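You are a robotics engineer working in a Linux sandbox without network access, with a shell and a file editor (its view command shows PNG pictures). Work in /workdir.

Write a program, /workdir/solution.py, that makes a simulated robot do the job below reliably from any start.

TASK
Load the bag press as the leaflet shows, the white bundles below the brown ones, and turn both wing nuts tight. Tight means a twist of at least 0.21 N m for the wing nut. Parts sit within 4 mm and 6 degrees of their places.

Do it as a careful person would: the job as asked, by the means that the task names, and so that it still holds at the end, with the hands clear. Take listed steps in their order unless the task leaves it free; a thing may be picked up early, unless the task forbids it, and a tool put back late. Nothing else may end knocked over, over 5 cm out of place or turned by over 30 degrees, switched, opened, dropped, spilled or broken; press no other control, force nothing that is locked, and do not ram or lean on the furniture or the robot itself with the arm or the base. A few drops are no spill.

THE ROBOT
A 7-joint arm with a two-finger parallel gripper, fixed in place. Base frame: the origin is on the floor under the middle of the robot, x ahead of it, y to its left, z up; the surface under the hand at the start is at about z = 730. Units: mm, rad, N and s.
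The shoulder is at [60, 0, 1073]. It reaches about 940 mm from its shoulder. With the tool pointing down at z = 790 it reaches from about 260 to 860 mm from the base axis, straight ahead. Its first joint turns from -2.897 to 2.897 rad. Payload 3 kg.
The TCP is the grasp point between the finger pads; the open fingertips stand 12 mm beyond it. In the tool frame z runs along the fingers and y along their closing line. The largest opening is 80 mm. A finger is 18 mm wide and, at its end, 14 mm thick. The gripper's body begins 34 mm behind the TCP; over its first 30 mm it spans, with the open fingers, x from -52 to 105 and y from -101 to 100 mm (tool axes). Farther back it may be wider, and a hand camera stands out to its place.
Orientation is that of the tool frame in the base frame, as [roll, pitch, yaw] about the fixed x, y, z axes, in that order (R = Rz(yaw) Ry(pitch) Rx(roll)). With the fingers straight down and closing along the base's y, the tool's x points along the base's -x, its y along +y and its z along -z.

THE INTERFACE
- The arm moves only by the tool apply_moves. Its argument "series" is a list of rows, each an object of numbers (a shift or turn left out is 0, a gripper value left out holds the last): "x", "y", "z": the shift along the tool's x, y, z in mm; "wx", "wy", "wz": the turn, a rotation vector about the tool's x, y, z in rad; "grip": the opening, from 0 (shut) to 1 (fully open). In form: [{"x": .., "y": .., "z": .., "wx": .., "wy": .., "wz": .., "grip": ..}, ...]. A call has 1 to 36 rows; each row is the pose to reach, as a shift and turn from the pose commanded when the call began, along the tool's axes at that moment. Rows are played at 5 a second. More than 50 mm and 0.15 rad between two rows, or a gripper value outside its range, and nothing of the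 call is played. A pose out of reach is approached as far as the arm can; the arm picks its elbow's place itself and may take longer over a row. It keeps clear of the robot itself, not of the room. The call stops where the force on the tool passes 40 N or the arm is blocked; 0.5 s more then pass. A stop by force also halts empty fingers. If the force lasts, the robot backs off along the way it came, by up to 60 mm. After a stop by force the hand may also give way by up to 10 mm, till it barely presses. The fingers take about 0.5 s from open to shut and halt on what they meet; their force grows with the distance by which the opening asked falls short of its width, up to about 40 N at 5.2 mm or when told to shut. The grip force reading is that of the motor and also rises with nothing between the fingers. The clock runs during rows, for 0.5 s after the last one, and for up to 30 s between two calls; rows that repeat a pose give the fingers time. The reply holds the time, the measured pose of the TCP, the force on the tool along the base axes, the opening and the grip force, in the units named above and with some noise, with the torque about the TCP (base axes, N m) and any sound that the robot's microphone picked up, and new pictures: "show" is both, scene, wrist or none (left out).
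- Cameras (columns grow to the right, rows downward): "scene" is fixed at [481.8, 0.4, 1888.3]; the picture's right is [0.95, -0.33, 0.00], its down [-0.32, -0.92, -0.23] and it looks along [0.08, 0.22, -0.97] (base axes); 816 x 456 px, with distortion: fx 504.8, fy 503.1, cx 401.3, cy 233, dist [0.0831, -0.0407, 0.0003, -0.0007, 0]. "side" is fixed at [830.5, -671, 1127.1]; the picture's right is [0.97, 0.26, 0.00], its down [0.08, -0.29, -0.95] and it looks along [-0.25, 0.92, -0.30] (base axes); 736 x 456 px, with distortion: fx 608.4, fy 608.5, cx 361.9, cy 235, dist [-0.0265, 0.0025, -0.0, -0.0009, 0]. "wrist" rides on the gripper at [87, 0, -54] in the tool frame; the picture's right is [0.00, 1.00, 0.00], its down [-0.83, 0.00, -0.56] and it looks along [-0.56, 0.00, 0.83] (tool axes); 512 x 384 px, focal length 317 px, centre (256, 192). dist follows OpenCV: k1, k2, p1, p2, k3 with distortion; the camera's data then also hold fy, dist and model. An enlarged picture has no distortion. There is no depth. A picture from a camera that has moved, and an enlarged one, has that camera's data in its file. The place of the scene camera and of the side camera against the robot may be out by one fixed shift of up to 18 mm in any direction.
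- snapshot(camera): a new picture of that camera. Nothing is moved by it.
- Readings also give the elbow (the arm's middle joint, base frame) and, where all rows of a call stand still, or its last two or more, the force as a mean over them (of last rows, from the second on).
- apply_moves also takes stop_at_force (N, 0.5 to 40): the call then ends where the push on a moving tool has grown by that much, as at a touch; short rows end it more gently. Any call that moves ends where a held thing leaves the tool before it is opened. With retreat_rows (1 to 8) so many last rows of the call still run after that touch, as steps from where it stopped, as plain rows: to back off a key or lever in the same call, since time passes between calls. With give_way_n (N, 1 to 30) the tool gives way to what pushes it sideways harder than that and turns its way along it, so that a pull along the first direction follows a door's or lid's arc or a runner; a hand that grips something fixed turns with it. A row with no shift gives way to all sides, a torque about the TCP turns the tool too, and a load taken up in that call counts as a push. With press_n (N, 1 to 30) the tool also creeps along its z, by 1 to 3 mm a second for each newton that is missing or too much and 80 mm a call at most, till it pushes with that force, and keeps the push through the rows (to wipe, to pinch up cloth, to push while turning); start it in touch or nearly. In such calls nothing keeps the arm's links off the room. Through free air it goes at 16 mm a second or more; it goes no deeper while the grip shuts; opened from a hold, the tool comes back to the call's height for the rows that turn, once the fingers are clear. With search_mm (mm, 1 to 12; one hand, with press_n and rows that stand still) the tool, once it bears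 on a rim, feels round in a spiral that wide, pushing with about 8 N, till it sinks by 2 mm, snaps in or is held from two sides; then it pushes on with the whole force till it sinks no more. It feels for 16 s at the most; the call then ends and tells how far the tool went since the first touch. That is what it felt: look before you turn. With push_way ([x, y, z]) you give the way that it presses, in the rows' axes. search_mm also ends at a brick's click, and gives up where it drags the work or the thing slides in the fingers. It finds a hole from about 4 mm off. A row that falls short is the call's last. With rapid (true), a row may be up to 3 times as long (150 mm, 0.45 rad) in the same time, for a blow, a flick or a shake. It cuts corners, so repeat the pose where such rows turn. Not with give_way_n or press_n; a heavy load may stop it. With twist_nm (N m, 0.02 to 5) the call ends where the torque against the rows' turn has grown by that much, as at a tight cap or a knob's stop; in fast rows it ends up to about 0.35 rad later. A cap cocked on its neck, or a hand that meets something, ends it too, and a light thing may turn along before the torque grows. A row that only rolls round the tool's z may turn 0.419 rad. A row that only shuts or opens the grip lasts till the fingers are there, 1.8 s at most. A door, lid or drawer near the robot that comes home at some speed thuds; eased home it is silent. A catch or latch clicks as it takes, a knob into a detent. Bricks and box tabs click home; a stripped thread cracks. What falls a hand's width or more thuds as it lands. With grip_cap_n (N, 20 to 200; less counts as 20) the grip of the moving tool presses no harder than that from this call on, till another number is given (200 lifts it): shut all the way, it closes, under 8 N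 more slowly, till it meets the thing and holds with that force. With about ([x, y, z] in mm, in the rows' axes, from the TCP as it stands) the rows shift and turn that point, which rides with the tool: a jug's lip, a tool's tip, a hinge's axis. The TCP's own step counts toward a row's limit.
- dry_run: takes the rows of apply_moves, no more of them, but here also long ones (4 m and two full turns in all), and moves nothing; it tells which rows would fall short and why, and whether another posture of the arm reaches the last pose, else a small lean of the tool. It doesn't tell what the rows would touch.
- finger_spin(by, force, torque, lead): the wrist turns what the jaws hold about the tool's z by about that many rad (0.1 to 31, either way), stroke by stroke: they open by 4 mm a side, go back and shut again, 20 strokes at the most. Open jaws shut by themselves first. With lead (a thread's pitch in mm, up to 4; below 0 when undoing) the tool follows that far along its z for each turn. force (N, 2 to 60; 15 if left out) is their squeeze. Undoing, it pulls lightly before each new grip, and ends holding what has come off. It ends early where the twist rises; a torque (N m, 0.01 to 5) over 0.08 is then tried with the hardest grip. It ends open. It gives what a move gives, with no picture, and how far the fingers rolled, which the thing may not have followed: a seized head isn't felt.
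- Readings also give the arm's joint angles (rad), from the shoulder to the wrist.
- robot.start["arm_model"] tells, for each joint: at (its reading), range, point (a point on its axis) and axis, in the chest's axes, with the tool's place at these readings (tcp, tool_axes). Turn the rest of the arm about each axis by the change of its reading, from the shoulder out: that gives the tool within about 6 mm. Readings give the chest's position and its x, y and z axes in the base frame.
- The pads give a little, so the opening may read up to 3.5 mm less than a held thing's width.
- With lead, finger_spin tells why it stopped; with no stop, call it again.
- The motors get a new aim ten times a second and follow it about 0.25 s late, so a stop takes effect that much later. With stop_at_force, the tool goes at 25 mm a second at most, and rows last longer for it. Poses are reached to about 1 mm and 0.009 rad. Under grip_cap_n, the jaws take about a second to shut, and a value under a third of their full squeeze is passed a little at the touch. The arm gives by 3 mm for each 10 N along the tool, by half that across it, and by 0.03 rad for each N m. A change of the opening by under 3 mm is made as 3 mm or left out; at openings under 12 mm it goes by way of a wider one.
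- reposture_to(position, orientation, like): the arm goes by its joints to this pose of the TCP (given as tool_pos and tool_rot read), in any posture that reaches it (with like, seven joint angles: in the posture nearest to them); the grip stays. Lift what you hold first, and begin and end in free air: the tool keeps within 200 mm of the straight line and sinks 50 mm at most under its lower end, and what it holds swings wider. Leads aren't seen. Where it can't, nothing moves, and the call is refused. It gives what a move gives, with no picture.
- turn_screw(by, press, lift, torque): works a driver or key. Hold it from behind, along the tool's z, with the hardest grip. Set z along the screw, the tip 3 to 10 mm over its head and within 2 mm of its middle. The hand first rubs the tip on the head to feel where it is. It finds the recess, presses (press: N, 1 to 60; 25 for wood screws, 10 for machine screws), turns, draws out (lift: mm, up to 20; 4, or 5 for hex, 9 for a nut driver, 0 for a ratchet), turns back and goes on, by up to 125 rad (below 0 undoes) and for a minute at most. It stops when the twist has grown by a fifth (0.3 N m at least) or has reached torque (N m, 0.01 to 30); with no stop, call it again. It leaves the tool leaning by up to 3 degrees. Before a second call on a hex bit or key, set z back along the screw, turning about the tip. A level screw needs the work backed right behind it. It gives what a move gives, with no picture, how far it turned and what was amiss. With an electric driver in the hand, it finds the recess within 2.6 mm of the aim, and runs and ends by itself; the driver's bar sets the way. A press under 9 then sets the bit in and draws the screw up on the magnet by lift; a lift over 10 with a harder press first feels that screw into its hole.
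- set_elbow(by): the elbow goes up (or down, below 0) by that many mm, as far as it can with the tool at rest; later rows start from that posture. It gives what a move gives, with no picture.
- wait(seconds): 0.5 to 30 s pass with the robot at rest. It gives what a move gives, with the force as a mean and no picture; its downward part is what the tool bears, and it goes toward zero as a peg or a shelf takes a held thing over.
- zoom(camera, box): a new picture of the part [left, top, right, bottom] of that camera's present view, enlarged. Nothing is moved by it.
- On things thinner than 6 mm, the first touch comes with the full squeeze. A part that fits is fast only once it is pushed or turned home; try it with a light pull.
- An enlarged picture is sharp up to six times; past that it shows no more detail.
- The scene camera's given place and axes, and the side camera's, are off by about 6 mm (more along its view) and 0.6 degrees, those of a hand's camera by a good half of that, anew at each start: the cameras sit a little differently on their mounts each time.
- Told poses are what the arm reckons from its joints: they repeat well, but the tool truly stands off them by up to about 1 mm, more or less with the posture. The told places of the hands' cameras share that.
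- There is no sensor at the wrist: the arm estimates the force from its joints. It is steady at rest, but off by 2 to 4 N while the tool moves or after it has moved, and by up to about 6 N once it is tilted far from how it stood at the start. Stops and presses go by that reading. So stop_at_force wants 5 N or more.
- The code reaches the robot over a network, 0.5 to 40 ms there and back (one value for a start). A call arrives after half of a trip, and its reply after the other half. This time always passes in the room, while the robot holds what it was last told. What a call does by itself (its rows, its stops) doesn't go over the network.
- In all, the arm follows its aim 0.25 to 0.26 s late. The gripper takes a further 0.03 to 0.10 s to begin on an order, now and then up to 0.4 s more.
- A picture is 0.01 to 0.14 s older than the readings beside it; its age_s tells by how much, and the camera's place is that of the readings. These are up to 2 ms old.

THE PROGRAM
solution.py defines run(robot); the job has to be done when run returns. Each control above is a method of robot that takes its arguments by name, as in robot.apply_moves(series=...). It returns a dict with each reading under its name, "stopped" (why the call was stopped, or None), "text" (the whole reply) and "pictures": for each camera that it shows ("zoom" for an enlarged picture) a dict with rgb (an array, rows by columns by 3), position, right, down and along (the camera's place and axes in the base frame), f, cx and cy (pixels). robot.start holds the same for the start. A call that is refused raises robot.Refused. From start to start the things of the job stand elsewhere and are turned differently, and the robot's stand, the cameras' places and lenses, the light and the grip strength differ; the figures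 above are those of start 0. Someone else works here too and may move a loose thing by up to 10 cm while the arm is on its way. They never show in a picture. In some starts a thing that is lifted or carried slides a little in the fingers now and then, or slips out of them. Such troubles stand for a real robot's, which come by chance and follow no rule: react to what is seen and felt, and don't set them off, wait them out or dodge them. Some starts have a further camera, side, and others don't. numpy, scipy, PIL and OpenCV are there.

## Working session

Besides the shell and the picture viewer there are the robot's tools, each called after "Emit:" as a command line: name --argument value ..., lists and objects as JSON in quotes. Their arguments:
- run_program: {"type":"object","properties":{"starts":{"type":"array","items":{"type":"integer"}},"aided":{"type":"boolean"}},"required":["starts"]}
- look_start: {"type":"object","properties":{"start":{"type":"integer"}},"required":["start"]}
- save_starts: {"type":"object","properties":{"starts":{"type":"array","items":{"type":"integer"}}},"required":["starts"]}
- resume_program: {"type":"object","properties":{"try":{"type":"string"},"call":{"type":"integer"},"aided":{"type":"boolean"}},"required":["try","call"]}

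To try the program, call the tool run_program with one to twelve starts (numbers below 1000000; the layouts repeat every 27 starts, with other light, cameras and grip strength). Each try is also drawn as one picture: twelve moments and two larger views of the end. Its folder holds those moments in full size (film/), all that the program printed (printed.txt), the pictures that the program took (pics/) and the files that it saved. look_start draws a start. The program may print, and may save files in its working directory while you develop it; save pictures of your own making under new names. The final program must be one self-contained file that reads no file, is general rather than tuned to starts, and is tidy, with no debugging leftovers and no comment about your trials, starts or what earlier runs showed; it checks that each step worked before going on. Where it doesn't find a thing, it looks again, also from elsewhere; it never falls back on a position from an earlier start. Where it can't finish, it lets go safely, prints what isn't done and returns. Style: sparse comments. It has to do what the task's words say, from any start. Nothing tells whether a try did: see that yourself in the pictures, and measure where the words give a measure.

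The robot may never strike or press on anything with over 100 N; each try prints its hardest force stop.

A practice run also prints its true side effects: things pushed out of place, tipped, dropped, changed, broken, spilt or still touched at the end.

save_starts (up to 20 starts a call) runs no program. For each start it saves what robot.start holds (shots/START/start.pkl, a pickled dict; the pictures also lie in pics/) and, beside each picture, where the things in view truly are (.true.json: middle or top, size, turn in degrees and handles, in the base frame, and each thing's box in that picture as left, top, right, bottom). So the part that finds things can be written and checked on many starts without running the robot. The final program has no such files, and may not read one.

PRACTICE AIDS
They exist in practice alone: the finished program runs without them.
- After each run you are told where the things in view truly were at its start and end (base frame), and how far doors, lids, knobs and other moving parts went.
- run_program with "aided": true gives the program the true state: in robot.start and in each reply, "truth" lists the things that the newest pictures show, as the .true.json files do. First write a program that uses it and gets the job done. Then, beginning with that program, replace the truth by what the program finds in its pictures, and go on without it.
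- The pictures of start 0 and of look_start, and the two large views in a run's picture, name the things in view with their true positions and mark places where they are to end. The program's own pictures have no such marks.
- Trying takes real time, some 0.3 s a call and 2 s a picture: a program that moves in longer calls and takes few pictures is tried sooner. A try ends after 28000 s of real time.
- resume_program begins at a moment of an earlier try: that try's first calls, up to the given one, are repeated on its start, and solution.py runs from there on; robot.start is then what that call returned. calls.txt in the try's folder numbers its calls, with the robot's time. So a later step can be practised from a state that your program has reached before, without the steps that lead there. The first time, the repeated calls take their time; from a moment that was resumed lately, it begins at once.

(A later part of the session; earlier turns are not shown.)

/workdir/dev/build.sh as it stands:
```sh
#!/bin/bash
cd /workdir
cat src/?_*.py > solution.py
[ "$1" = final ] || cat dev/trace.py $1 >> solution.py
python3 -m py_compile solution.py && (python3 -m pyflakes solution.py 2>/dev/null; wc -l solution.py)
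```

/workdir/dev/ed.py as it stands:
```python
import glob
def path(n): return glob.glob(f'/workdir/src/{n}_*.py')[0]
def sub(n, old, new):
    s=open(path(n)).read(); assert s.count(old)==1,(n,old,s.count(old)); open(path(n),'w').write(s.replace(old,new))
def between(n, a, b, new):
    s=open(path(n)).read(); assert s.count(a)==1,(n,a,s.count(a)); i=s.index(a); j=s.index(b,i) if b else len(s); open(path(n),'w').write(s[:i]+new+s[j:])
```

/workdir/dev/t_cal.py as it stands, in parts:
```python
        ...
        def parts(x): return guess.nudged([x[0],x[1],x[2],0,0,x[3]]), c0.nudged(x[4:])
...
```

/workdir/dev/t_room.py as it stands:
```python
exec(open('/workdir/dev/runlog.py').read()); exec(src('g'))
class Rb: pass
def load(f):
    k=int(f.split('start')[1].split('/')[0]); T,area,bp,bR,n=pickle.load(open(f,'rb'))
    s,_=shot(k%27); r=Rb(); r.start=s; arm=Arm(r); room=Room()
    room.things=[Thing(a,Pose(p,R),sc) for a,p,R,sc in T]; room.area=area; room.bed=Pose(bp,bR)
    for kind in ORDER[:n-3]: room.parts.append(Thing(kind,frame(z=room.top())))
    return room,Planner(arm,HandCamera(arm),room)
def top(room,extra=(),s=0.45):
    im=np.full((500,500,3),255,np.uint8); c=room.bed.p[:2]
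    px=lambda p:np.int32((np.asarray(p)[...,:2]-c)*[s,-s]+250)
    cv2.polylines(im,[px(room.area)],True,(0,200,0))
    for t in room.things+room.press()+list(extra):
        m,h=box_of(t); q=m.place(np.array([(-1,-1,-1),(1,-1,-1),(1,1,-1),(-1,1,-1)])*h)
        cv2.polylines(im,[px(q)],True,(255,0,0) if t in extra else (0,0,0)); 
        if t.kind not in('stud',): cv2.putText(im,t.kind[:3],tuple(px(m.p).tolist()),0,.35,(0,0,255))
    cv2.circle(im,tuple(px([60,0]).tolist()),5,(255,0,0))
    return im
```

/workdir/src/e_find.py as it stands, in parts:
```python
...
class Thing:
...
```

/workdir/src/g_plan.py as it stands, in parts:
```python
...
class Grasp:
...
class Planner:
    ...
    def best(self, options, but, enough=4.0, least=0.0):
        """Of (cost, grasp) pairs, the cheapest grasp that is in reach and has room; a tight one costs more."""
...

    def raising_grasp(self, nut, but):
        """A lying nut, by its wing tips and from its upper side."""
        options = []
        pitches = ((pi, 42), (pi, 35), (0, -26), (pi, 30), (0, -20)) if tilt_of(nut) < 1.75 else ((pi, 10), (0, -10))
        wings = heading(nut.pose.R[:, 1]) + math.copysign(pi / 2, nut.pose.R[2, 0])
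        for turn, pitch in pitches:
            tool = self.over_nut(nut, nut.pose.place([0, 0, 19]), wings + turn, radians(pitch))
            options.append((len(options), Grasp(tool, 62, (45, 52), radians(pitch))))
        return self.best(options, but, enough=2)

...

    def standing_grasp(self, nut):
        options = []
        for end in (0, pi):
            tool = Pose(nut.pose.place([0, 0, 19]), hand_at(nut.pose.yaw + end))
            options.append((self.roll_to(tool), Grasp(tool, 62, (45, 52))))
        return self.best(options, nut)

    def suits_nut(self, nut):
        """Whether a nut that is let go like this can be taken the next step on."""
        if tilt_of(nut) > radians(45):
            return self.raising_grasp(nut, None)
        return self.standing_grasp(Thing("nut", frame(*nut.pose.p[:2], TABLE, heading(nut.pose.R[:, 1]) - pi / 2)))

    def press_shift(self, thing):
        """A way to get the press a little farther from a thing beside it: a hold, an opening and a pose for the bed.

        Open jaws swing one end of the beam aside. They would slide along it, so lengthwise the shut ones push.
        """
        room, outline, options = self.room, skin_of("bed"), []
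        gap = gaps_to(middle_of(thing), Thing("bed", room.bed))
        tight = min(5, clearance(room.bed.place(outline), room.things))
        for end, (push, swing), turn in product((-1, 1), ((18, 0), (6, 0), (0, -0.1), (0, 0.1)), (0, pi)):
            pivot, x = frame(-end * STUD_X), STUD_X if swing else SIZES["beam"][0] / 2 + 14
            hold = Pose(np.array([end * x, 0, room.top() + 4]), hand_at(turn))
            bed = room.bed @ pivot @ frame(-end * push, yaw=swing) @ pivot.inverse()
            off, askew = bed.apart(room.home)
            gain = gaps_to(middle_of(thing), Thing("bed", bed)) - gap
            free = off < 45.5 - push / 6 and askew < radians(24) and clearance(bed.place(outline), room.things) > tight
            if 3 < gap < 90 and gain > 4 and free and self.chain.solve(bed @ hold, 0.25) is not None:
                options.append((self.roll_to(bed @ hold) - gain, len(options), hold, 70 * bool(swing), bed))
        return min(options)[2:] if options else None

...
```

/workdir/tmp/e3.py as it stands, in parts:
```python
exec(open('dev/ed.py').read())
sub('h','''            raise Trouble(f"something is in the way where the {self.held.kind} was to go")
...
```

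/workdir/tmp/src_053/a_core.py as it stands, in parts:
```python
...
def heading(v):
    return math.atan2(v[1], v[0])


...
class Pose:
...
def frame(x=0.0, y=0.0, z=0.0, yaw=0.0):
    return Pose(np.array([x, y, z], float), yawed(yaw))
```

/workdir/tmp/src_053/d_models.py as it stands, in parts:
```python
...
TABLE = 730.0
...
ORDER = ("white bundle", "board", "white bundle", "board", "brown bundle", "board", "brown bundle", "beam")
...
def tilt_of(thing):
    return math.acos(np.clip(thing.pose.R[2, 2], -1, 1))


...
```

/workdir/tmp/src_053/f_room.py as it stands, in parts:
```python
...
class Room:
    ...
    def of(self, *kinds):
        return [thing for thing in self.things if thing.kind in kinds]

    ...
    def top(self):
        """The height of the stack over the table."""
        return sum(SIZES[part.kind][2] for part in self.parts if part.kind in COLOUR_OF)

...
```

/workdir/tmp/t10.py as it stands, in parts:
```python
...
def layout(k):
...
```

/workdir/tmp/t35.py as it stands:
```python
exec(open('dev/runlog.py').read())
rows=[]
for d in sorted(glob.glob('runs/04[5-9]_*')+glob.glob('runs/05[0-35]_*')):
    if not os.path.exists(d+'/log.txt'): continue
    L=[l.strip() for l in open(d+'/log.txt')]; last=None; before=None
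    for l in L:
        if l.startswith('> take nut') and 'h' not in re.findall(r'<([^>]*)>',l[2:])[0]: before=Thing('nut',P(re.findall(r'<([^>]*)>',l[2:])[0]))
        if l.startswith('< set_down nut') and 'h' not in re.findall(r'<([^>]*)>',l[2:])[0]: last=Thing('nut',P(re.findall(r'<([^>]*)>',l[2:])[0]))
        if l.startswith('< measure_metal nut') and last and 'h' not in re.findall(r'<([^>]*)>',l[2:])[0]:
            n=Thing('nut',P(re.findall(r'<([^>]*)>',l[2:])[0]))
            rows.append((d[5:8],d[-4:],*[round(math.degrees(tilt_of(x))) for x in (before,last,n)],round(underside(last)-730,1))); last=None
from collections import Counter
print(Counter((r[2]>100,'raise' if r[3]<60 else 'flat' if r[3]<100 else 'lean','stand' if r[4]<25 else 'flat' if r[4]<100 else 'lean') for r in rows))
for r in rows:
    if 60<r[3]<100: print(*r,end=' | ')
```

Emit:
run_program --starts '[1108,1109,1110,1111,1112,1113,1114,1115,1116,1117,1118,1119]'

```text
start 1108: the program ran to its end; ended at 1136 s after 741 calls; force stops 0; side effects: none; picture: runs/057_start1108/film.png
truly, at the start (base frame, mm): press bed middle [725.0, -12.0, 801.0], turned -90.0 degrees; white bag bundle middle [663.0, 278.0, 738.0], turned -3.0 degrees; press board middle [682.0, -206.0, 735.0], turned -4.0 degrees; white bag bundle middle [562.0, -59.0, 738.0], turned -77.0 degrees; press board middle [733.0, -314.0, 735.0], turned 2.0 degrees; brown bag bundle middle [657.0, 188.0, 738.0], turned 2.0 degrees; press board middle [670.0, -470.0, 735.0], turned -19.0 degrees; brown bag bundle middle [624.0, 374.0, 738.0], turned 9.0 degrees; press beam middle [888.0, -7.0, 741.0], turned -64.0 degrees; washer middle [820.0, 255.0, 748.0], turned -81.0 degrees; washer middle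 [829.0, 201.0, 748.0], turned -81.0 degrees; wing nut middle [576.0, 505.0, 739.0], turned -51.0 degrees; wing nut middle [670.0, 507.0, 739.0], turned -16.0 degrees
truly, at the end (base frame, mm): press bed middle [725.0, -12.0, 801.0], turned -90.0 degrees; white bag bundle middle [726.0, -12.0, 751.0], turned -90.0 degrees; press board middle [725.0, -11.0, 764.0], turned -90.0 degrees; white bag bundle middle [725.0, -13.0, 776.0], turned -90.0 degrees; press board middle [726.0, -12.0, 789.0], turned 90.0 degrees; brown bag bundle middle [726.0, -12.0, 802.0], turned -90.0 degrees; press board middle [726.0, -13.0, 815.0], turned -90.0 degrees; brown bag bundle middle [726.0, -11.0, 827.0], turned -90.0 degrees; press beam middle [726.0, -12.0, 846.0], turned -90.0 degrees; washer middle [726.0, 96.0, 859.0], turned -98.0 degrees; washer middle [725.0, -120.0, 859.0], turned -112.0 degrees; wing nut middle [726.0, 96.0, 874.0], turned -153.0 degrees; wing nut middle [725.0, -120.0, 874.0], turned 102.0 degrees
calls 741 troubles: move_slab no free place on the table | move_slab no free place on the table | move_slab no free place on the table

start 1109: the program ran to its end; ended at 1394 s after 885 calls; force stops 0; side effects: none; picture: runs/057_start1109/film.png
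truly, at the start (base frame, mm): press bed middle [459.0, 467.0, 801.0], turned -43.0 degrees; white bag bundle middle [134.0, 604.0, 738.0], turned 39.0 degrees; press board middle [597.0, 320.0, 735.0], turned 39.0 degrees; white bag bundle middle [333.0, 388.0, 738.0], turned -41.0 degrees; press board middle [637.0, 232.0, 735.0], turned 43.0 degrees; brown bag bundle middle [243.0, 579.0, 738.0], turned 54.0 degrees; press board middle [780.0, 109.0, 735.0], turned -107.0 degrees; brown bag bundle middle [26.0, 708.0, 738.0], turned -172.0 degrees; press beam middle [515.0, 577.0, 741.0], turned -51.0 degrees; washer middle [306.0, 725.0, 748.0], turned -43.0 degrees; washer middle [346.0, 688.0, 748.0], turned -43.0 degrees; wing nut middle [154.0, 756.0, 739.0], turned 161.0 degrees; wing nut middle [413.0, 768.0, 739.0], turned -152.0 degrees
truly, at the end (base frame, mm): press bed middle [460.0, 468.0, 801.0], turned -43.0 degrees; white bag bundle middle [460.0, 469.0, 776.0], turned -43.0 degrees; press board middle [461.0, 468.0, 815.0], turned 137.0 degrees; white bag bundle middle [460.0, 467.0, 751.0], turned -43.0 degrees; press board middle [460.0, 468.0, 764.0], turned 137.0 degrees; brown bag bundle middle [460.0, 469.0, 802.0], turned -43.0 degrees; press board middle [459.0, 468.0, 789.0], turned -43.0 degrees; brown bag bundle middle [462.0, 468.0, 828.0], turned 137.0 degrees; press beam middle [460.0, 469.0, 846.0], turned -43.0 degrees; washer middle [382.0, 541.0, 859.0], turned -58.0 degrees; washer middle [539.0, 394.0, 859.0], turned -74.0 degrees; wing nut middle [381.0, 541.0, 874.0], turned 129.0 degrees; wing nut middle [538.0, 394.0, 874.0], turned 109.0 degrees
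calls 885 troubles: check the white bundle isn't where it was | hold_over the beam slipped out | hold_over the washer slipped out | hold_over the nut slipped out

start 1110: the program ran to its end; ended at 1813 s after 1184 calls; force stops 0; side effects: none; picture: runs/057_start1110/film.png
truly, at the start (base frame, mm): press bed middle [405.0, 423.0, 801.0], turned -41.0 degrees; white bag bundle middle [168.0, 577.0, 738.0], turned 48.0 degrees; press board middle [632.0, 364.0, 735.0], turned 46.0 degrees; white bag bundle middle [289.0, 379.0, 738.0], turned 131.0 degrees; press board middle [637.0, 245.0, 735.0], turned 50.0 degrees; brown bag bundle middle [252.0, 550.0, 738.0], turned 45.0 degrees; press board middle [747.0, 60.0, 735.0], turned -7.0 degrees; brown bag bundle middle [76.0, 757.0, 738.0], turned 119.0 degrees; press beam middle [531.0, 551.0, 741.0], turned 148.0 degrees; washer middle [320.0, 686.0, 748.0], turned -48.0 degrees; washer middle [356.0, 645.0, 748.0], turned -48.0 degrees; wing nut middle [455.0, 769.0, 739.0], turned 169.0 degrees; wing nut middle [383.0, 800.0, 739.0], turned -84.0 degrees
truly, at the end (base frame, mm): press bed middle [405.0, 422.0, 801.0], turned -42.0 degrees; white bag bundle middle [406.0, 423.0, 776.0], turned -41.0 degrees; press board middle [406.0, 423.0, 789.0], turned 139.0 degrees; white bag bundle middle [407.0, 423.0, 751.0], turned 138.0 degrees; press board middle [404.0, 424.0, 764.0], turned 139.0 degrees; brown bag bundle middle [405.0, 423.0, 828.0], turned -42.0 degrees; press board middle [406.0, 423.0, 815.0], turned -42.0 degrees; brown bag bundle middle [405.0, 424.0, 802.0], turned 138.0 degrees; press beam middle [406.0, 423.0, 846.0], turned 138.0 degrees;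 washer middle [487.0, 351.0, 859.0], turned -83.0 degrees; washer middle [324.0, 495.0, 859.0], turned -49.0 degrees; wing nut middle [486.0, 351.0, 874.0], turned 109.0 degrees; wing nut middle [324.0, 494.0, 874.0], turned -49.0 degrees
calls 1184 troubles: hold_over the board slipped out | hold_over the board slipped out | hold_over row 4: the held thing left the tool | stand_nut the nut won't stand | stand_nut the nut won't stand

start 1111: the program ran to its end; ended at 1102 s after 741 calls; force stops 0; side effects: none; picture: runs/057_start1111/film.png
truly, at the start (base frame, mm): press bed middle [371.0, 371.0, 801.0], turned -45.0 degrees; white bag bundle middle [96.0, 529.0, 738.0], turned 51.0 degrees; press board middle [464.0, 191.0, 735.0], turned 45.0 degrees; white bag bundle middle [326.0, 237.0, 738.0], turned -79.0 degrees; press board middle [595.0, 179.0, 735.0], turned 40.0 degrees; brown bag bundle middle [184.0, 453.0, 738.0], turned 48.0 degrees; press board middle [638.0, 69.0, 735.0], turned -135.0 degrees; brown bag bundle middle [-49.0, 607.0, 738.0], turned -24.0 degrees; press beam middle [446.0, 575.0, 741.0], turned 128.0 degrees; washer middle [209.0, 631.0, 748.0], turned -49.0 degrees; washer middle [245.0, 589.0, 748.0], turned -49.0 degrees; wing nut middle [294.0, 745.0, 739.0], turned -12.0 degrees; wing nut middle [374.0, 507.0, 739.0], turned 158.0 degrees
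truly, at the end (base frame, mm): press bed middle [371.0, 371.0, 801.0], turned -45.0 degrees; white bag bundle middle [371.0, 372.0, 776.0], turned -45.0 degrees; press board middle [370.0, 372.0, 764.0], turned -45.0 degrees; white bag bundle middle [370.0, 373.0, 751.0], turned -45.0 degrees; press board middle [372.0, 371.0, 789.0], turned 135.0 degrees; brown bag bundle middle [370.0, 372.0, 802.0], turned -45.0 degrees; press board middle [372.0, 371.0, 815.0], turned -45.0 degrees; brown bag bundle middle [372.0, 372.0, 827.0], turned -45.0 degrees; press beam middle [372.0, 372.0, 846.0], turned 135.0 degrees; washer middle [295.0, 448.0, 859.0], turned -65.0 degrees; washer middle [448.0, 295.0, 859.0], turned -97.0 degrees; wing nut middle [448.0, 295.0, 874.0], turned 150.0 degrees; wing nut middle [295.0, 447.0, 874.0], turned 50.0 degrees
calls 741 troubles: check the white bundle isn't where it was | hold_over row 8: the held thing left the tool

start 1112: the program ran to its end; ended at 1095 s after 737 calls; force stops 0; side effects: none; picture: runs/057_start1112/film.png
truly, at the start (base frame, mm): press bed middle [490.0, 360.0, 801.0], turned -66.0 degrees; white bag bundle middle [184.0, 488.0, 738.0], turned 40.0 degrees; press board middle [611.0, 178.0, 735.0], turned 47.0 degrees; white bag bundle middle [390.0, 244.0, 738.0], turned 132.0 degrees; press board middle [658.0, 110.0, 735.0], turned 46.0 degrees; brown bag bundle middle [255.0, 416.0, 738.0], turned 52.0 degrees; press board middle [807.0, 46.0, 735.0], turned 78.0 degrees; brown bag bundle middle [100.0, 591.0, 738.0], turned 100.0 degrees; press beam middle [690.0, 383.0, 741.0], turned 136.0 degrees; washer middle [346.0, 587.0, 748.0], turned -51.0 degrees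; washer middle [380.0, 544.0, 748.0], turned -51.0 degrees; wing nut middle [509.0, 582.0, 739.0], turned -142.0 degrees; wing nut middle [569.0, 506.0, 739.0], turned 125.0 degrees
truly, at the end (base frame, mm): press bed middle [490.0, 360.0, 801.0], turned -66.0 degrees; white bag bundle middle [490.0, 360.0, 776.0], turned -66.0 degrees; press board middle [489.0, 361.0, 764.0], turned 114.0 degrees; white bag bundle middle [489.0, 360.0, 752.0], turned 114.0 degrees; press board middle [490.0, 361.0, 789.0], turned 114.0 degrees; brown bag bundle middle [490.0, 361.0, 802.0], turned -65.0 degrees; press board middle [491.0, 360.0, 815.0], turned 114.0 degrees; brown bag bundle middle [491.0, 361.0, 827.0], turned 115.0 degrees; press beam middle [490.0, 361.0, 846.0], turned 114.0 degrees; washer middle [445.0, 459.0, 859.0], turned -67.0 degrees; washer middle [535.0, 261.0, 859.0], turned -82.0 degrees; wing nut middle [534.0, 261.0, 874.0], turned -38.0 degrees; wing nut middle [445.0, 458.0, 874.0], turned 34.0 degrees
calls 737 troubles: check the board isn't where it was

start 1113: the program ran to its end; ended at 1106 s after 736 calls; force stops 0; side effects: none; picture: runs/057_start1113/film.png
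truly, at the start (base frame, mm): press bed middle [511.0, 425.0, 801.0], turned -40.0 degrees; white bag bundle middle [246.0, 573.0, 738.0], turned 47.0 degrees; press board middle [627.0, 262.0, 735.0], turned 47.0 degrees; white bag bundle middle [411.0, 340.0, 738.0], turned -60.0 degrees; press board middle [711.0, 230.0, 735.0], turned 45.0 degrees; brown bag bundle middle [308.0, 505.0, 738.0], turned 47.0 degrees; press board middle [846.0, 136.0, 735.0], turned -97.0 degrees; brown bag bundle middle [127.0, 650.0, 738.0], turned -16.0 degrees; press beam middle [454.0, 750.0, 741.0], turned -42.0 degrees; washer middle [358.0, 716.0, 748.0], turned -36.0 degrees; washer middle [402.0, 683.0, 748.0], turned -36.0 degrees; wing nut middle [186.0, 727.0, 739.0], turned -139.0 degrees; wing nut middle [416.0, 597.0, 739.0], turned -32.0 degrees
truly, at the end (base frame, mm): press bed middle [511.0, 425.0, 801.0], turned -40.0 degrees; white bag bundle middle [511.0, 425.0, 776.0], turned -39.0 degrees; press board middle [512.0, 425.0, 764.0], turned -40.0 degrees; white bag bundle middle [511.0, 426.0, 752.0], turned -40.0 degrees; press board middle [512.0, 426.0, 789.0], turned 140.0 degrees; brown bag bundle middle [512.0, 425.0, 802.0], turned -40.0 degrees; press board middle [512.0, 425.0, 815.0], turned -40.0 degrees; brown bag bundle middle [513.0, 425.0, 827.0], turned -40.0 degrees; press beam middle [512.0, 426.0, 846.0], turned 140.0 degrees; washer middle [595.0, 356.0, 859.0], turned -67.0 degrees; washer middle [428.0, 494.0, 859.0], turned -37.0 degrees; wing nut middle [594.0, 356.0, 874.0], turned 47.0 degrees; wing nut middle [428.0, 494.0, 874.0], turned -143.0 degrees
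calls 736 troubles: check the white bundle isn't where it was

start 1114: the program ran to its end; ended at 1169 s after 744 calls; force stops 0; side effects: none; picture: runs/057_start1114/film.png
truly, at the start (base frame, mm): press bed middle [543.0, -52.0, 801.0], turned -83.0 degrees; white bag bundle middle [459.0, 240.0, 738.0], turned 1.0 degrees; press board middle [511.0, -251.0, 735.0], turned 2.0 degrees; white bag bundle middle [403.0, -46.0, 738.0], turned 96.0 degrees; press board middle [486.0, -334.0, 735.0], turned 1.0 degrees; brown bag bundle middle [486.0, 163.0, 738.0], turned -3.0 degrees; press board middle [602.0, -463.0, 735.0], turned 174.0 degrees; brown bag bundle middle [428.0, 320.0, 738.0], turned 4.0 degrees; press beam middle [665.0, -13.0, 741.0], turned 87.0 degrees; washer middle [637.0, 238.0, 748.0], turned -95.0 degrees; washer middle [632.0, 183.0, 748.0], turned -95.0 degrees; wing nut middle [548.0, 391.0, 739.0], turned -92.0 degrees; wing nut middle [389.0, 408.0, 739.0], turned 41.0 degrees
truly, at the end (base frame, mm): press bed middle [543.0, -53.0, 801.0], turned -82.0 degrees; white bag bundle middle [544.0, -54.0, 776.0], turned -82.0 degrees; press board middle [544.0, -53.0, 815.0], turned 97.0 degrees; white bag bundle middle [543.0, -54.0, 751.0], turned 98.0 degrees; press board middle [543.0, -52.0, 763.0], turned 98.0 degrees; brown bag bundle middle [543.0, -52.0, 828.0], turned -83.0 degrees; press board middle [543.0, -51.0, 789.0], turned -82.0 degrees; brown bag bundle middle [543.0, -52.0, 802.0], turned -82.0 degrees; press beam middle [544.0, -52.0, 847.0], turned 97.0 degrees; washer middle [557.0, -160.0, 859.0], turned -147.0 degrees; washer middle [529.0, 55.0, 859.0], turned -111.0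 degrees; wing nut middle [557.0, -160.0, 874.0], turned -147.0 degrees; wing nut middle [529.0, 54.0, 874.0], turned 76.0 degrees
calls 744 troubles:

start 1115: the program ran to its end; ended at 1028 s after 716 calls; force stops 0; side effects: none; picture: runs/057_start1115/film.png
truly, at the start (base frame, mm): press bed middle [403.0, 346.0, 801.0], turned -53.0 degrees; white bag bundle middle [137.0, 476.0, 738.0], turned 57.0 degrees; press board middle [529.0, 165.0, 735.0], turned 41.0 degrees; white bag bundle middle [292.0, 284.0, 738.0], turned -36.0 degrees; press board middle [686.0, 161.0, 735.0], turned 45.0 degrees; brown bag bundle middle [216.0, 428.0, 738.0], turned 46.0 degrees; press board middle [682.0, 33.0, 735.0], turned 53.0 degrees; brown bag bundle middle [63.0, 680.0, 738.0], turned -86.0 degrees; press beam middle [527.0, 453.0, 741.0], turned -34.0 degrees; washer middle [272.0, 583.0, 748.0], turned -45.0 degrees; washer middle [311.0, 544.0, 748.0], turned -45.0 degrees; wing nut middle [382.0, 542.0, 739.0], turned 132.0 degrees; wing nut middle [343.0, 729.0, 739.0], turned -107.0 degrees; washer rest middle [258.0, 598.0, 738.0], turned -45.0 degrees
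truly, at the end (base frame, mm): press bed middle [403.0, 345.0, 801.0], turned -53.0 degrees; white bag bundle middle [404.0, 346.0, 776.0], turned -53.0 degrees; press board middle [404.0, 346.0, 764.0], turned 127.0 degrees; white bag bundle middle [405.0, 345.0, 751.0], turned -53.0 degrees; press board middle [403.0, 346.0, 815.0], turned 127.0 degrees; brown bag bundle middle [405.0, 345.0, 802.0], turned -53.0 degrees; press board middle [404.0, 346.0, 789.0], turned 127.0 degrees; brown bag bundle middle [403.0, 346.0, 828.0], turned 128.0 degrees; press beam middle [403.0, 346.0, 846.0], turned -53.0 degrees; washer middle [339.0, 432.0, 859.0], turned -63.0 degrees; washer middle [469.0, 259.0, 859.0], turned -76.0 degrees; wing nut middle [338.0, 431.0, 874.0], turned 55.0 degrees; wing nut middle [468.0, 259.0, 874.0], turned -94.0 degrees
calls 716 troubles: check the brown bundle isn't where it was

start 1116: the program ran to its end; ended at 1138 s after 760 calls; force stops 0; side effects: none; picture: runs/057_start1116/film.png
truly, at the start (base frame, mm): press bed middle [449.0, 385.0, 801.0], turned -40.0 degrees; white bag bundle middle [154.0, 588.0, 738.0], turned -39.0 degrees; press board middle [626.0, 267.0, 735.0], turned 47.0 degrees; white bag bundle middle [356.0, 319.0, 738.0], turned 126.0 degrees; press board middle [694.0, 183.0, 735.0], turned 36.0 degrees; brown bag bundle middle [249.0, 491.0, 738.0], turned 43.0 degrees; press board middle [849.0, 118.0, 735.0], turned 64.0 degrees; brown bag bundle middle [127.0, 751.0, 738.0], turned -55.0 degrees; press beam middle [574.0, 542.0, 741.0], turned -47.0 degrees; washer middle [343.0, 654.0, 748.0], turned -45.0 degrees; washer middle [382.0, 615.0, 748.0], turned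 -45.0 degrees; wing nut middle [419.0, 643.0, 739.0], turned 22.0 degrees; wing nut middle [413.0, 733.0, 739.0], turned 62.0 degrees
truly, at the end (base frame, mm): press bed middle [449.0, 384.0, 801.0], turned -40.0 degrees; white bag bundle middle [449.0, 385.0, 776.0], turned -40.0 degrees; press board middle [449.0, 386.0, 764.0], turned 140.0 degrees; white bag bundle middle [449.0, 384.0, 751.0], turned 140.0 degrees; press board middle [449.0, 386.0, 789.0], turned 140.0 degrees; brown bag bundle middle [449.0, 387.0, 802.0], turned -40.0 degrees; press board middle [449.0, 385.0, 815.0], turned 140.0 degrees; brown bag bundle middle [449.0, 386.0, 827.0], turned -40.0 degrees; press beam middle [450.0, 385.0, 846.0], turned -40.0 degrees; washer middle [367.0, 455.0, 859.0], turned -60.0 degrees; washer middle [532.0, 315.0, 859.0], turned -76.0 degrees; wing nut middle [367.0, 454.0, 874.0], turned 42.0 degrees; wing nut middle [532.0, 315.0, 874.0], turned -35.0 degrees
calls 760 troubles: hold_over the board slipped out

start 1117: the program ran to its end; ended at 1100 s after 735 calls; force stops 0; side effects: none; picture: runs/057_start1117/film.png
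truly, at the start (base frame, mm): press bed middle [488.0, 410.0, 801.0], turned -49.0 degrees; white bag bundle middle [269.0, 600.0, 738.0], turned 44.0 degrees; press board middle [658.0, 289.0, 735.0], turned 42.0 degrees; white bag bundle middle [374.0, 356.0, 738.0], turned 136.0 degrees; press board middle [675.0, 195.0, 735.0], turned 45.0 degrees; brown bag bundle middle [257.0, 478.0, 738.0], turned 47.0 degrees; press board middle [769.0, 23.0, 735.0], turned -77.0 degrees; brown bag bundle middle [98.0, 640.0, 738.0], turned -95.0 degrees; press beam middle [567.0, 496.0, 741.0], turned -47.0 degrees; washer middle [400.0, 690.0, 748.0], turned -51.0 degrees; washer middle [435.0, 647.0, 748.0], turned -51.0 degrees; wing nut middle [232.0, 701.0, 739.0], turned 175.0 degrees; wing nut middle [581.0, 600.0, 739.0], turned 67.0 degrees
truly, at the end (base frame, mm): press bed middle [488.0, 409.0, 801.0], turned -49.0 degrees; white bag bundle middle [488.0, 409.0, 776.0], turned -49.0 degrees; press board middle [488.0, 410.0, 764.0], turned 131.0 degrees; white bag bundle middle [489.0, 409.0, 751.0], turned 130.0 degrees; press board middle [487.0, 410.0, 815.0], turned 131.0 degrees; brown bag bundle middle [488.0, 410.0, 802.0], turned -50.0 degrees; press board middle [488.0, 410.0, 789.0], turned -49.0 degrees; brown bag bundle middle [487.0, 411.0, 827.0], turned 131.0 degrees; press beam middle [488.0, 411.0, 846.0], turned -49.0 degrees; washer middle [417.0, 492.0, 859.0], turned -67.0 degrees; washer middle [559.0, 328.0, 859.0], turned -83.0 degrees; wing nut middle [417.0, 491.0, 874.0], turned 19.0 degrees; wing nut middle [558.0, 328.0, 874.0], turned -35.0 degrees
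calls 735 troubles: check the board isn't where it was

start 1118: the program ran to its end; ended at 1157 s after 760 calls; force stops 1, the hardest at 40 N; side effects: none; picture: runs/057_start1118/film.png
truly, at the start (base frame, mm): press bed middle [676.0, -27.0, 801.0], turned -96.0 degrees; white bag bundle middle [840.0, 232.0, 738.0], turned 92.0 degrees; press board middle [706.0, -259.0, 735.0], turned -1.0 degrees; white bag bundle middle [555.0, 34.0, 738.0], turned -103.0 degrees; press board middle [665.0, -340.0, 735.0], turned 0.0 degrees; brown bag bundle middle [601.0, 230.0, 738.0], turned 11.0 degrees; press board middle [646.0, -519.0, 735.0], turned -76.0 degrees; brown bag bundle middle [617.0, 346.0, 738.0], turned 4.0 degrees; press beam middle [804.0, -62.0, 741.0], turned -93.0 degrees; washer middle [754.0, 240.0, 748.0], turned -87.0 degrees; washer middle [757.0, 185.0, 748.0], turned -87.0 degrees; wing nut middle [583.0, 426.0, 739.0], turned 119.0 degrees; wing nut middle [820.0, 425.0, 739.0], turned 134.0 degrees; washer rest middle [753.0, 260.0, 738.0], turned -87.0 degrees
truly, at the end (base frame, mm): press bed middle [676.0, -27.0, 801.0], turned -96.0 degrees; white bag bundle middle [677.0, -27.0, 776.0], turned 84.0 degrees; press board middle [677.0, -27.0, 789.0], turned 84.0 degrees; white bag bundle middle [675.0, -27.0, 752.0], turned -96.0 degrees; press board middle [677.0, -26.0, 764.0], turned 84.0 degrees; brown bag bundle middle [677.0, -26.0, 802.0], turned -96.0 degrees; press board middle [677.0, -26.0, 815.0], turned -96.0 degrees; brown bag bundle middle [677.0, -28.0, 827.0], turned -95.0 degrees; press beam middle [677.0, -26.0, 846.0], turned -96.0 degrees; washer middle [666.0, -135.0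, 859.0], turned -118.0 degrees; washer middle [687.0, 81.0, 859.0], turned -103.0 degrees; wing nut middle [665.0, -134.0, 874.0], turned -11.0 degrees; wing nut middle [686.0, 81.0, 874.0], turned -22.0 degrees
calls 760 troubles: hold_over the nut slipped out

start 1119: the program ran to its end; ended at 1109 s after 723 calls; force stops 0; side effects: none; picture: runs/057_start1119/film.png
truly, at the start (base frame, mm): press bed middle [535.0, 412.0, 801.0], turned -44.0 degrees; white bag bundle middle [550.0, 701.0, 738.0], turned -9.0 degrees; press board middle [637.0, 233.0, 735.0], turned 43.0 degrees; white bag bundle middle [400.0, 345.0, 738.0], turned 122.0 degrees; press board middle [704.0, 170.0, 735.0], turned 42.0 degrees; brown bag bundle middle [339.0, 483.0, 738.0], turned 42.0 degrees; press board middle [822.0, 30.0, 735.0], turned 5.0 degrees; brown bag bundle middle [171.0, 641.0, 738.0], turned 43.0 degrees; press beam middle [652.0, 478.0, 741.0], turned -43.0 degrees; washer middle [429.0, 639.0, 748.0], turned -45.0 degrees; washer middle [467.0, 600.0, 748.0], turned -45.0 degrees; wing nut middle [309.0, 606.0, 739.0], turned 85.0 degrees; wing nut middle [227.0, 496.0, 739.0], turned 143.0 degrees
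truly, at the end (base frame, mm): press bed middle [535.0, 412.0, 801.0], turned -44.0 degrees; white bag bundle middle [535.0, 413.0, 776.0], turned 136.0 degrees; press board middle [536.0, 413.0, 764.0], turned -44.0 degrees; white bag bundle middle [535.0, 412.0, 751.0], turned 136.0 degrees; press board middle [536.0, 413.0, 789.0], turned 136.0 degrees; brown bag bundle middle [535.0, 413.0, 802.0], turned -45.0 degrees; press board middle [535.0, 413.0, 815.0], turned -44.0 degrees; brown bag bundle middle [536.0, 412.0, 827.0], turned -44.0 degrees; press beam middle [536.0, 413.0, 846.0], turned -44.0 degrees; washer middle [613.0, 338.0, 859.0], turned -76.0 degrees; washer middle [459.0, 488.0, 859.0], turned -46.0 degrees; wing nut middle [458.0, 487.0, 874.0], turned -5.0 degrees; wing nut middle [613.0, 337.0, 874.0], turned -36.0 degrees
calls 723 troubles: check the nut isn't where it was
```

```bash
cd /workdir; sed -i "s#glob.glob('runs/04\[5-9\]_\*')+glob.glob('runs/05\[0-35\]_\*')#glob.glob('runs/'+sys.argv[1]+'_*')#" tmp/t35.py; python3 tmp/t35.py 057; echo; echo; dev/lg 057_start1110 '' 150 | awk '/^> put_nut/{n++} n>=1' | grep -E '< measure_metal|!!|> take|> set_down|< set_down|= lower.*False' | head -44 | cut -c1-110
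```

```text
Counter({(False, 'raise', 'stand'): 24, (False, 'flat', 'flat'): 22, (False, 'flat', 'lean'): 2, (True, 'flat', 'flat'): 2})
057 1108 90 90 91 0.7 | 057 1110 90 90 90 -0.4 | 057 1110 88 87 90 -1.3 | 057 1110 90 90 90 -0.1 | 057 1110 90 90 90 0.1 | 057 1110 90 90 90 0.2 | 057 1110 90 90 90 0.3 | 057 1110 90 90 91 0.0 | 057 1110 91 91 90 0.2 | 057 1110 90 90 91 0.5 | 057 1110 91 92 90 -0.0 | 057 1110 90 90 90 0.0 | 057 1110 90 90 90 0.1 | 057 1110 90 90 90 -0.0 | 057 1110 90 90 90 0.8 | 057 1110 90 91 117 0.8 | 057 1110 117 88 90 -1.7 | 057 1111 91 91 90 -0.8 | 057 1112 91 91 91 0.4 | 057 1112 90 90 88 0.2 | 057 1113 90 91 87 -0.1 | 057 1116 90 90 90 -0.1 | 057 1116 90 91 91 0.6 | 057 1117 89 89 90 -0.2 | 057 1118 90 91 117 -1.5 | 057 1118 117 88 89 -1.4 | 

< measure_metal nut<468.7 767.6 739.1 -86.8/88.7/104.3>0.74
> take nut<468.7 767.6 739.1 -86.8/88.7/104.3>0.74 G<452.1 755.8 746.3 h38.9/25.0>78 #507
> set_down <230.6 627.3 746.3 h30.0/25.0> #509
< set_down nut<253.7 628.1 738.7 -92.2/88.8/107.9>1.00
< measure_metal nut<248.3 636.6 739.0 -103.7/87.4/93.9>0.80
> take nut<248.3 636.6 739.0 -103.7/87.4/93.9>0.80 G<230.2 642.4 746.5 h-17.7/42.0>62 #530
> set_down <230.6 627.3 752.2 h-15.0/-28.0> #532
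< set_down nut<229.8 627.3 732.1 167.7/20.0/1.2>1.00
< measure_metal nut<232.3 627.3 730.0 164.5>0.57
> take nut<232.3 627.3 730.0 164.5>0.57 G<232.3 627.3 749.0 h-15.5/0.0>62 #552
= lower 886.92 7 -> False <486.3 351.0 887.9 h37.3/-0.1> F [1.3, -0.5, 0.0] T -0.01 op 49.30 6: the force on t
< measure_metal nut<380.7 813.9 739.0 -141.3/85.9/-59.2>0.62
> take nut<380.7 813.9 739.0 -141.3/85.9/-59.2>0.62 G<385.5 798.3 746.5 h47.8/32.0>53 #616
> set_down <230.6 627.3 746.5 h15.0/32.0> #618
< set_down nut<236.1 638.2 737.7 -168.2/85.8/-53.4>1.00
< measure_metal nut<230.5 634.0 739.0 -147.6/87.6/-88.4>0.75
> take nut<230.5 634.0 739.0 -147.6/87.6/-88.4>0.75 G<234.1 628.0 743.6 h30.8/0.0>51 #637
> set_down <230.6 627.3 743.6 h30.0/0.0> #639
< set_down nut<224.2 638.9 738.9 -152.6/87.5/-92.6>1.00
< measure_metal nut<227.5 634.3 739.0 112.0/89.8/171.1>0.74
> take nut<227.5 634.3 739.0 112.0/89.8/171.1>0.74 G<231.1 628.3 743.6 h-149.1/0.0>51 #661
> set_down <230.6 627.3 743.6 h-150.0/0.0> #663
< set_down nut<223.6 638.5 739.1 133.1/89.9/-166.8>1.00
< measure_metal nut<226.5 632.7 739.0 -141.9/87.3/-85.6>0.74
> take nut<226.5 632.7 739.0 -141.9/87.3/-85.6>0.74 G<230.4 626.9 743.6 h-146.3/0.0>51 #684
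> set_down <230.6 627.3 743.6 h-135.0/0.0> #686
< set_down nut<221.0 636.4 739.2 -137.0/87.0/-91.8>1.00
< measure_metal nut<225.5 632.0 739.0 -129.9/87.6/-87.2>0.78
> take nut<225.5 632.0 739.0 -129.9/87.6/-87.2>0.78 G<230.6 627.3 743.6 h47.3/0.0>51 #706
> set_down <230.6 627.3 743.6 h45.0/0.0> #708
< set_down nut<221.6 637.0 739.3 -126.8/87.7/-81.2>1.00
< measure_metal nut<225.5 631.9 739.0 -130.0/87.6/-87.7>0.76
> take nut<225.5 631.9 739.0 -130.0/87.6/-87.7>0.76 G<230.6 627.3 743.6 h47.8/0.0>51 #729
> set_down <230.6 627.3 743.6 h45.0/0.0> #731
< set_down nut<221.3 636.8 739.0 -132.9/87.6/-87.7>1.00
< measure_metal nut<225.4 633.1 739.1 -153.8/88.4/-110.7>0.72
> take nut<225.4 633.1 739.1 -153.8/88.4/-110.7>0.72 G<230.5 628.3 743.6 h-133.1/0.0>51 #752
> set_down <230.6 627.3 743.6 h-135.0/0.0> #754
< set_down nut<221.8 636.4 739.4 -160.0/87.9/-115.1>1.00
< measure_metal nut<225.2 632.5 739.0 -129.8/87.7/-87.0>0.75
> take nut<225.2 632.5 739.0 -129.8/87.7/-87.0>0.75 G<230.3 627.8 743.6 h-132.8/0.0>51 #773
> set_down <230.6 627.3 743.6 h-135.0/0.0> #775
< set_down nut<221.2 636.9 739.5 -131.5/87.6/-87.2>1.00
< measure_metal nut<225.3 632.6 739.1 -144.1/87.5/-101.7>0.75
```

```bash
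cd /workdir; dev/lg 057_start1108 '!!|> move_slab|> drag|> take|> set_down|< measure_slab|> lay_slab' 140 | head -40
```

```text
> lay_slab #39
< measure_slab beam<888.3 -6.5 730.0 115.8>0.90
> move_slab beam<888.3 -6.5 730.0 115.8>0.90 G<878.0 10.8 752.4 h-64.2/0.0>68 #43
!! move_slab no free place on the table
> lay_slab #51
< measure_slab white bundle<662.2 278.0 730.0 177.0>0.77
> take white bundle<662.0 278.1 730.0 177.0>0.77 G<682.2 277.0 743.5 h177.0/0.0>68 #62
> lay_slab #82
< measure_slab beam<888.4 -6.8 730.0 115.8>0.90
> move_slab beam<888.4 -6.8 730.0 115.8>0.90 G<878.1 10.4 752.4 h-64.2/0.0>68 #84
!! move_slab no free place on the table
> lay_slab #91
< measure_slab board<682.0 -206.5 730.0 175.6>0.93
> take board<682.0 -206.5 730.0 175.6>0.93 G<652.1 -204.2 743.5 h-4.4/0.0>68 #106
> lay_slab #125
< measure_slab beam<888.3 -6.5 730.0 115.8>0.90
> move_slab beam<888.3 -6.5 730.0 115.8>0.90 G<878.1 10.7 752.4 h-64.2/0.0>68 #129
!! move_slab no free place on the table
> lay_slab #137
< measure_slab white bundle<561.3 -58.1 730.0 103.0>0.75
> take white bundle<561.3 -58.1 730.0 103.0>0.75 G<565.8 -77.6 743.5 h103.0/0.0>68 #148
> lay_slab #164
< measure_slab beam<888.7 -7.2 730.0 115.8>0.90
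> move_slab beam<888.7 -7.2 730.0 115.8>0.90 G<878.4 10.1 752.4 h-64.2/0.0>68 #166
> take beam<888.7 -7.2 730.0 115.8>0.90 G<878.4 10.1 752.4 h-64.2/0.0>68 #175
> set_down <584.8 18.3 751.2 h-90.0/0.0> #178
< measure_slab board<733.0 -313.5 730.0 2.3>0.93
> take board<733.0 -313.5 730.0 2.3>0.93 G<753.0 -312.7 743.5 h-177.7/0.0>68 #190
> lay_slab #211
< measure_slab brown bundle<657.3 188.2 730.0 2.6>0.73
> take brown bundle<657.1 188.2 730.0 2.6>0.73 G<627.3 186.9 743.5 h2.6/0.0>68 #221
> lay_slab #238
< measure_slab board<670.0 -469.5 730.0 161.5>0.94
> take board<670.0 -469.5 730.0 161.5>0.94 G<651.1 -463.2 743.5 h-18.5/0.0>68 #250
> lay_slab #270
< measure_slab brown bundle<624.4 374.1 730.0 9.2>0.77
> take brown bundle<624.4 374.1 730.0 9.2>0.77 G<604.7 370.9 743.5 h9.2/0.0>68 #281
> lay_slab #301
< measure_slab beam<584.3 -0.9 730.0 90.2>0.88
> take beam<584.3 -0.9 730.0 90.2>0.88 G<584.2 19.1 743.5 h-89.8/0.0>68 #306
```

```bash
cd /workdir; cp -r src tmp/src_057; cat > tmp/e4.py <<'EOF'
exec(open('dev/ed.py').read())
sub('g','def raising_grasp(self, nut, but):','def raising_grasp(self, nut, but, least=0.0):')
sub('g','return self.best(options, but, enough=2)','return self.best(options, but, enough=2, least=least)')
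sub('g','def standing_grasp(self, nut):','def standing_grasp(self, nut, least=0.0):')
sub('g','''Grasp(tool, 62, (45, 52))))
        return self.best(options, nut)
''','''Grasp(tool, 62, (45, 52))))
        return self.best(options, nut, least=least)
''')
between('g','    def suits_nut','    def press_shift','''    def suits_nut(self, nut):
        """Whether a nut that is let go like this can be taken the next step on, even if it lands a little off."""
        if tilt_of(nut) > radians(45):
            return self.raising_grasp(nut, None, 7)
        upright = frame(*nut.pose.p[:2], TABLE, heading(nut.pose.R[:, 1]) - pi / 2)
        return self.standing_grasp(Thing("nut", upright), 7)

''')
EOF
python3 tmp/e4.py; python3 dev/lint.py; cat > tmp/t36.py <<'EOF'
__name__='x'; exec(open('tmp/t10.py').read())
def P(s):
    a=s.split(); return Pose(np.array(a[:3],float),Rotation.from_euler('ZYX',[float(x) for x in a[3].split('/')],degrees=True).as_matrix())
room,plan=layout(1110%27)
for kind in ORDER: room.parts.append(Thing(kind,frame(z=room.top())))
room.things=room.of('leaflet')+[Thing('rest',frame(306,701,730,radians(-48)))]
for s in ('221.3 636.8 739.0 -132.9/87.6/-87.7','225.5 631.9 739.0 -130.0/87.6/-87.7'):
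    n=Thing('nut',P(s)); print([(g and round(math.degrees(g.pitch))) for g in (plan.raising_grasp(n,None,l) for l in (0,3,7))])
ok=[]
for yaw in range(0,360,15):
    n=Thing('nut',Pose(np.array([225,632,739.]),Rotation.from_euler('ZYZ',[yaw,90,0],degrees=True).as_matrix()))
    ok.append('%d:%s'%(yaw,'/'.join(str(g and round(math.degrees(g.pitch))) for g in (plan.raising_grasp(n,None,l) for l in (0,7)))))
print(*ok)
EOF
python3 tmp/t36.py
```

```text
unused {'__matmul__', '_', 'run'}
undefined set()
blank runs []
[30, 30, None]
[None, None, None]
0:None/None 15:35/None 30:35/None 45:35/None 60:30/None 75:30/None 90:30/None 105:35/None 120:35/None 135:35/None 150:42/35 165:42/35 180:42/35 195:42/35 210:-26/30 225:-26/-20 240:-20/-20 255:-20/None 270:None/None 285:None/None 300:None/None 315:None/None 330:None/None 345:-20/None
```

```bash
cd /workdir; dev/build.sh
```

```text
2486 solution.py
```

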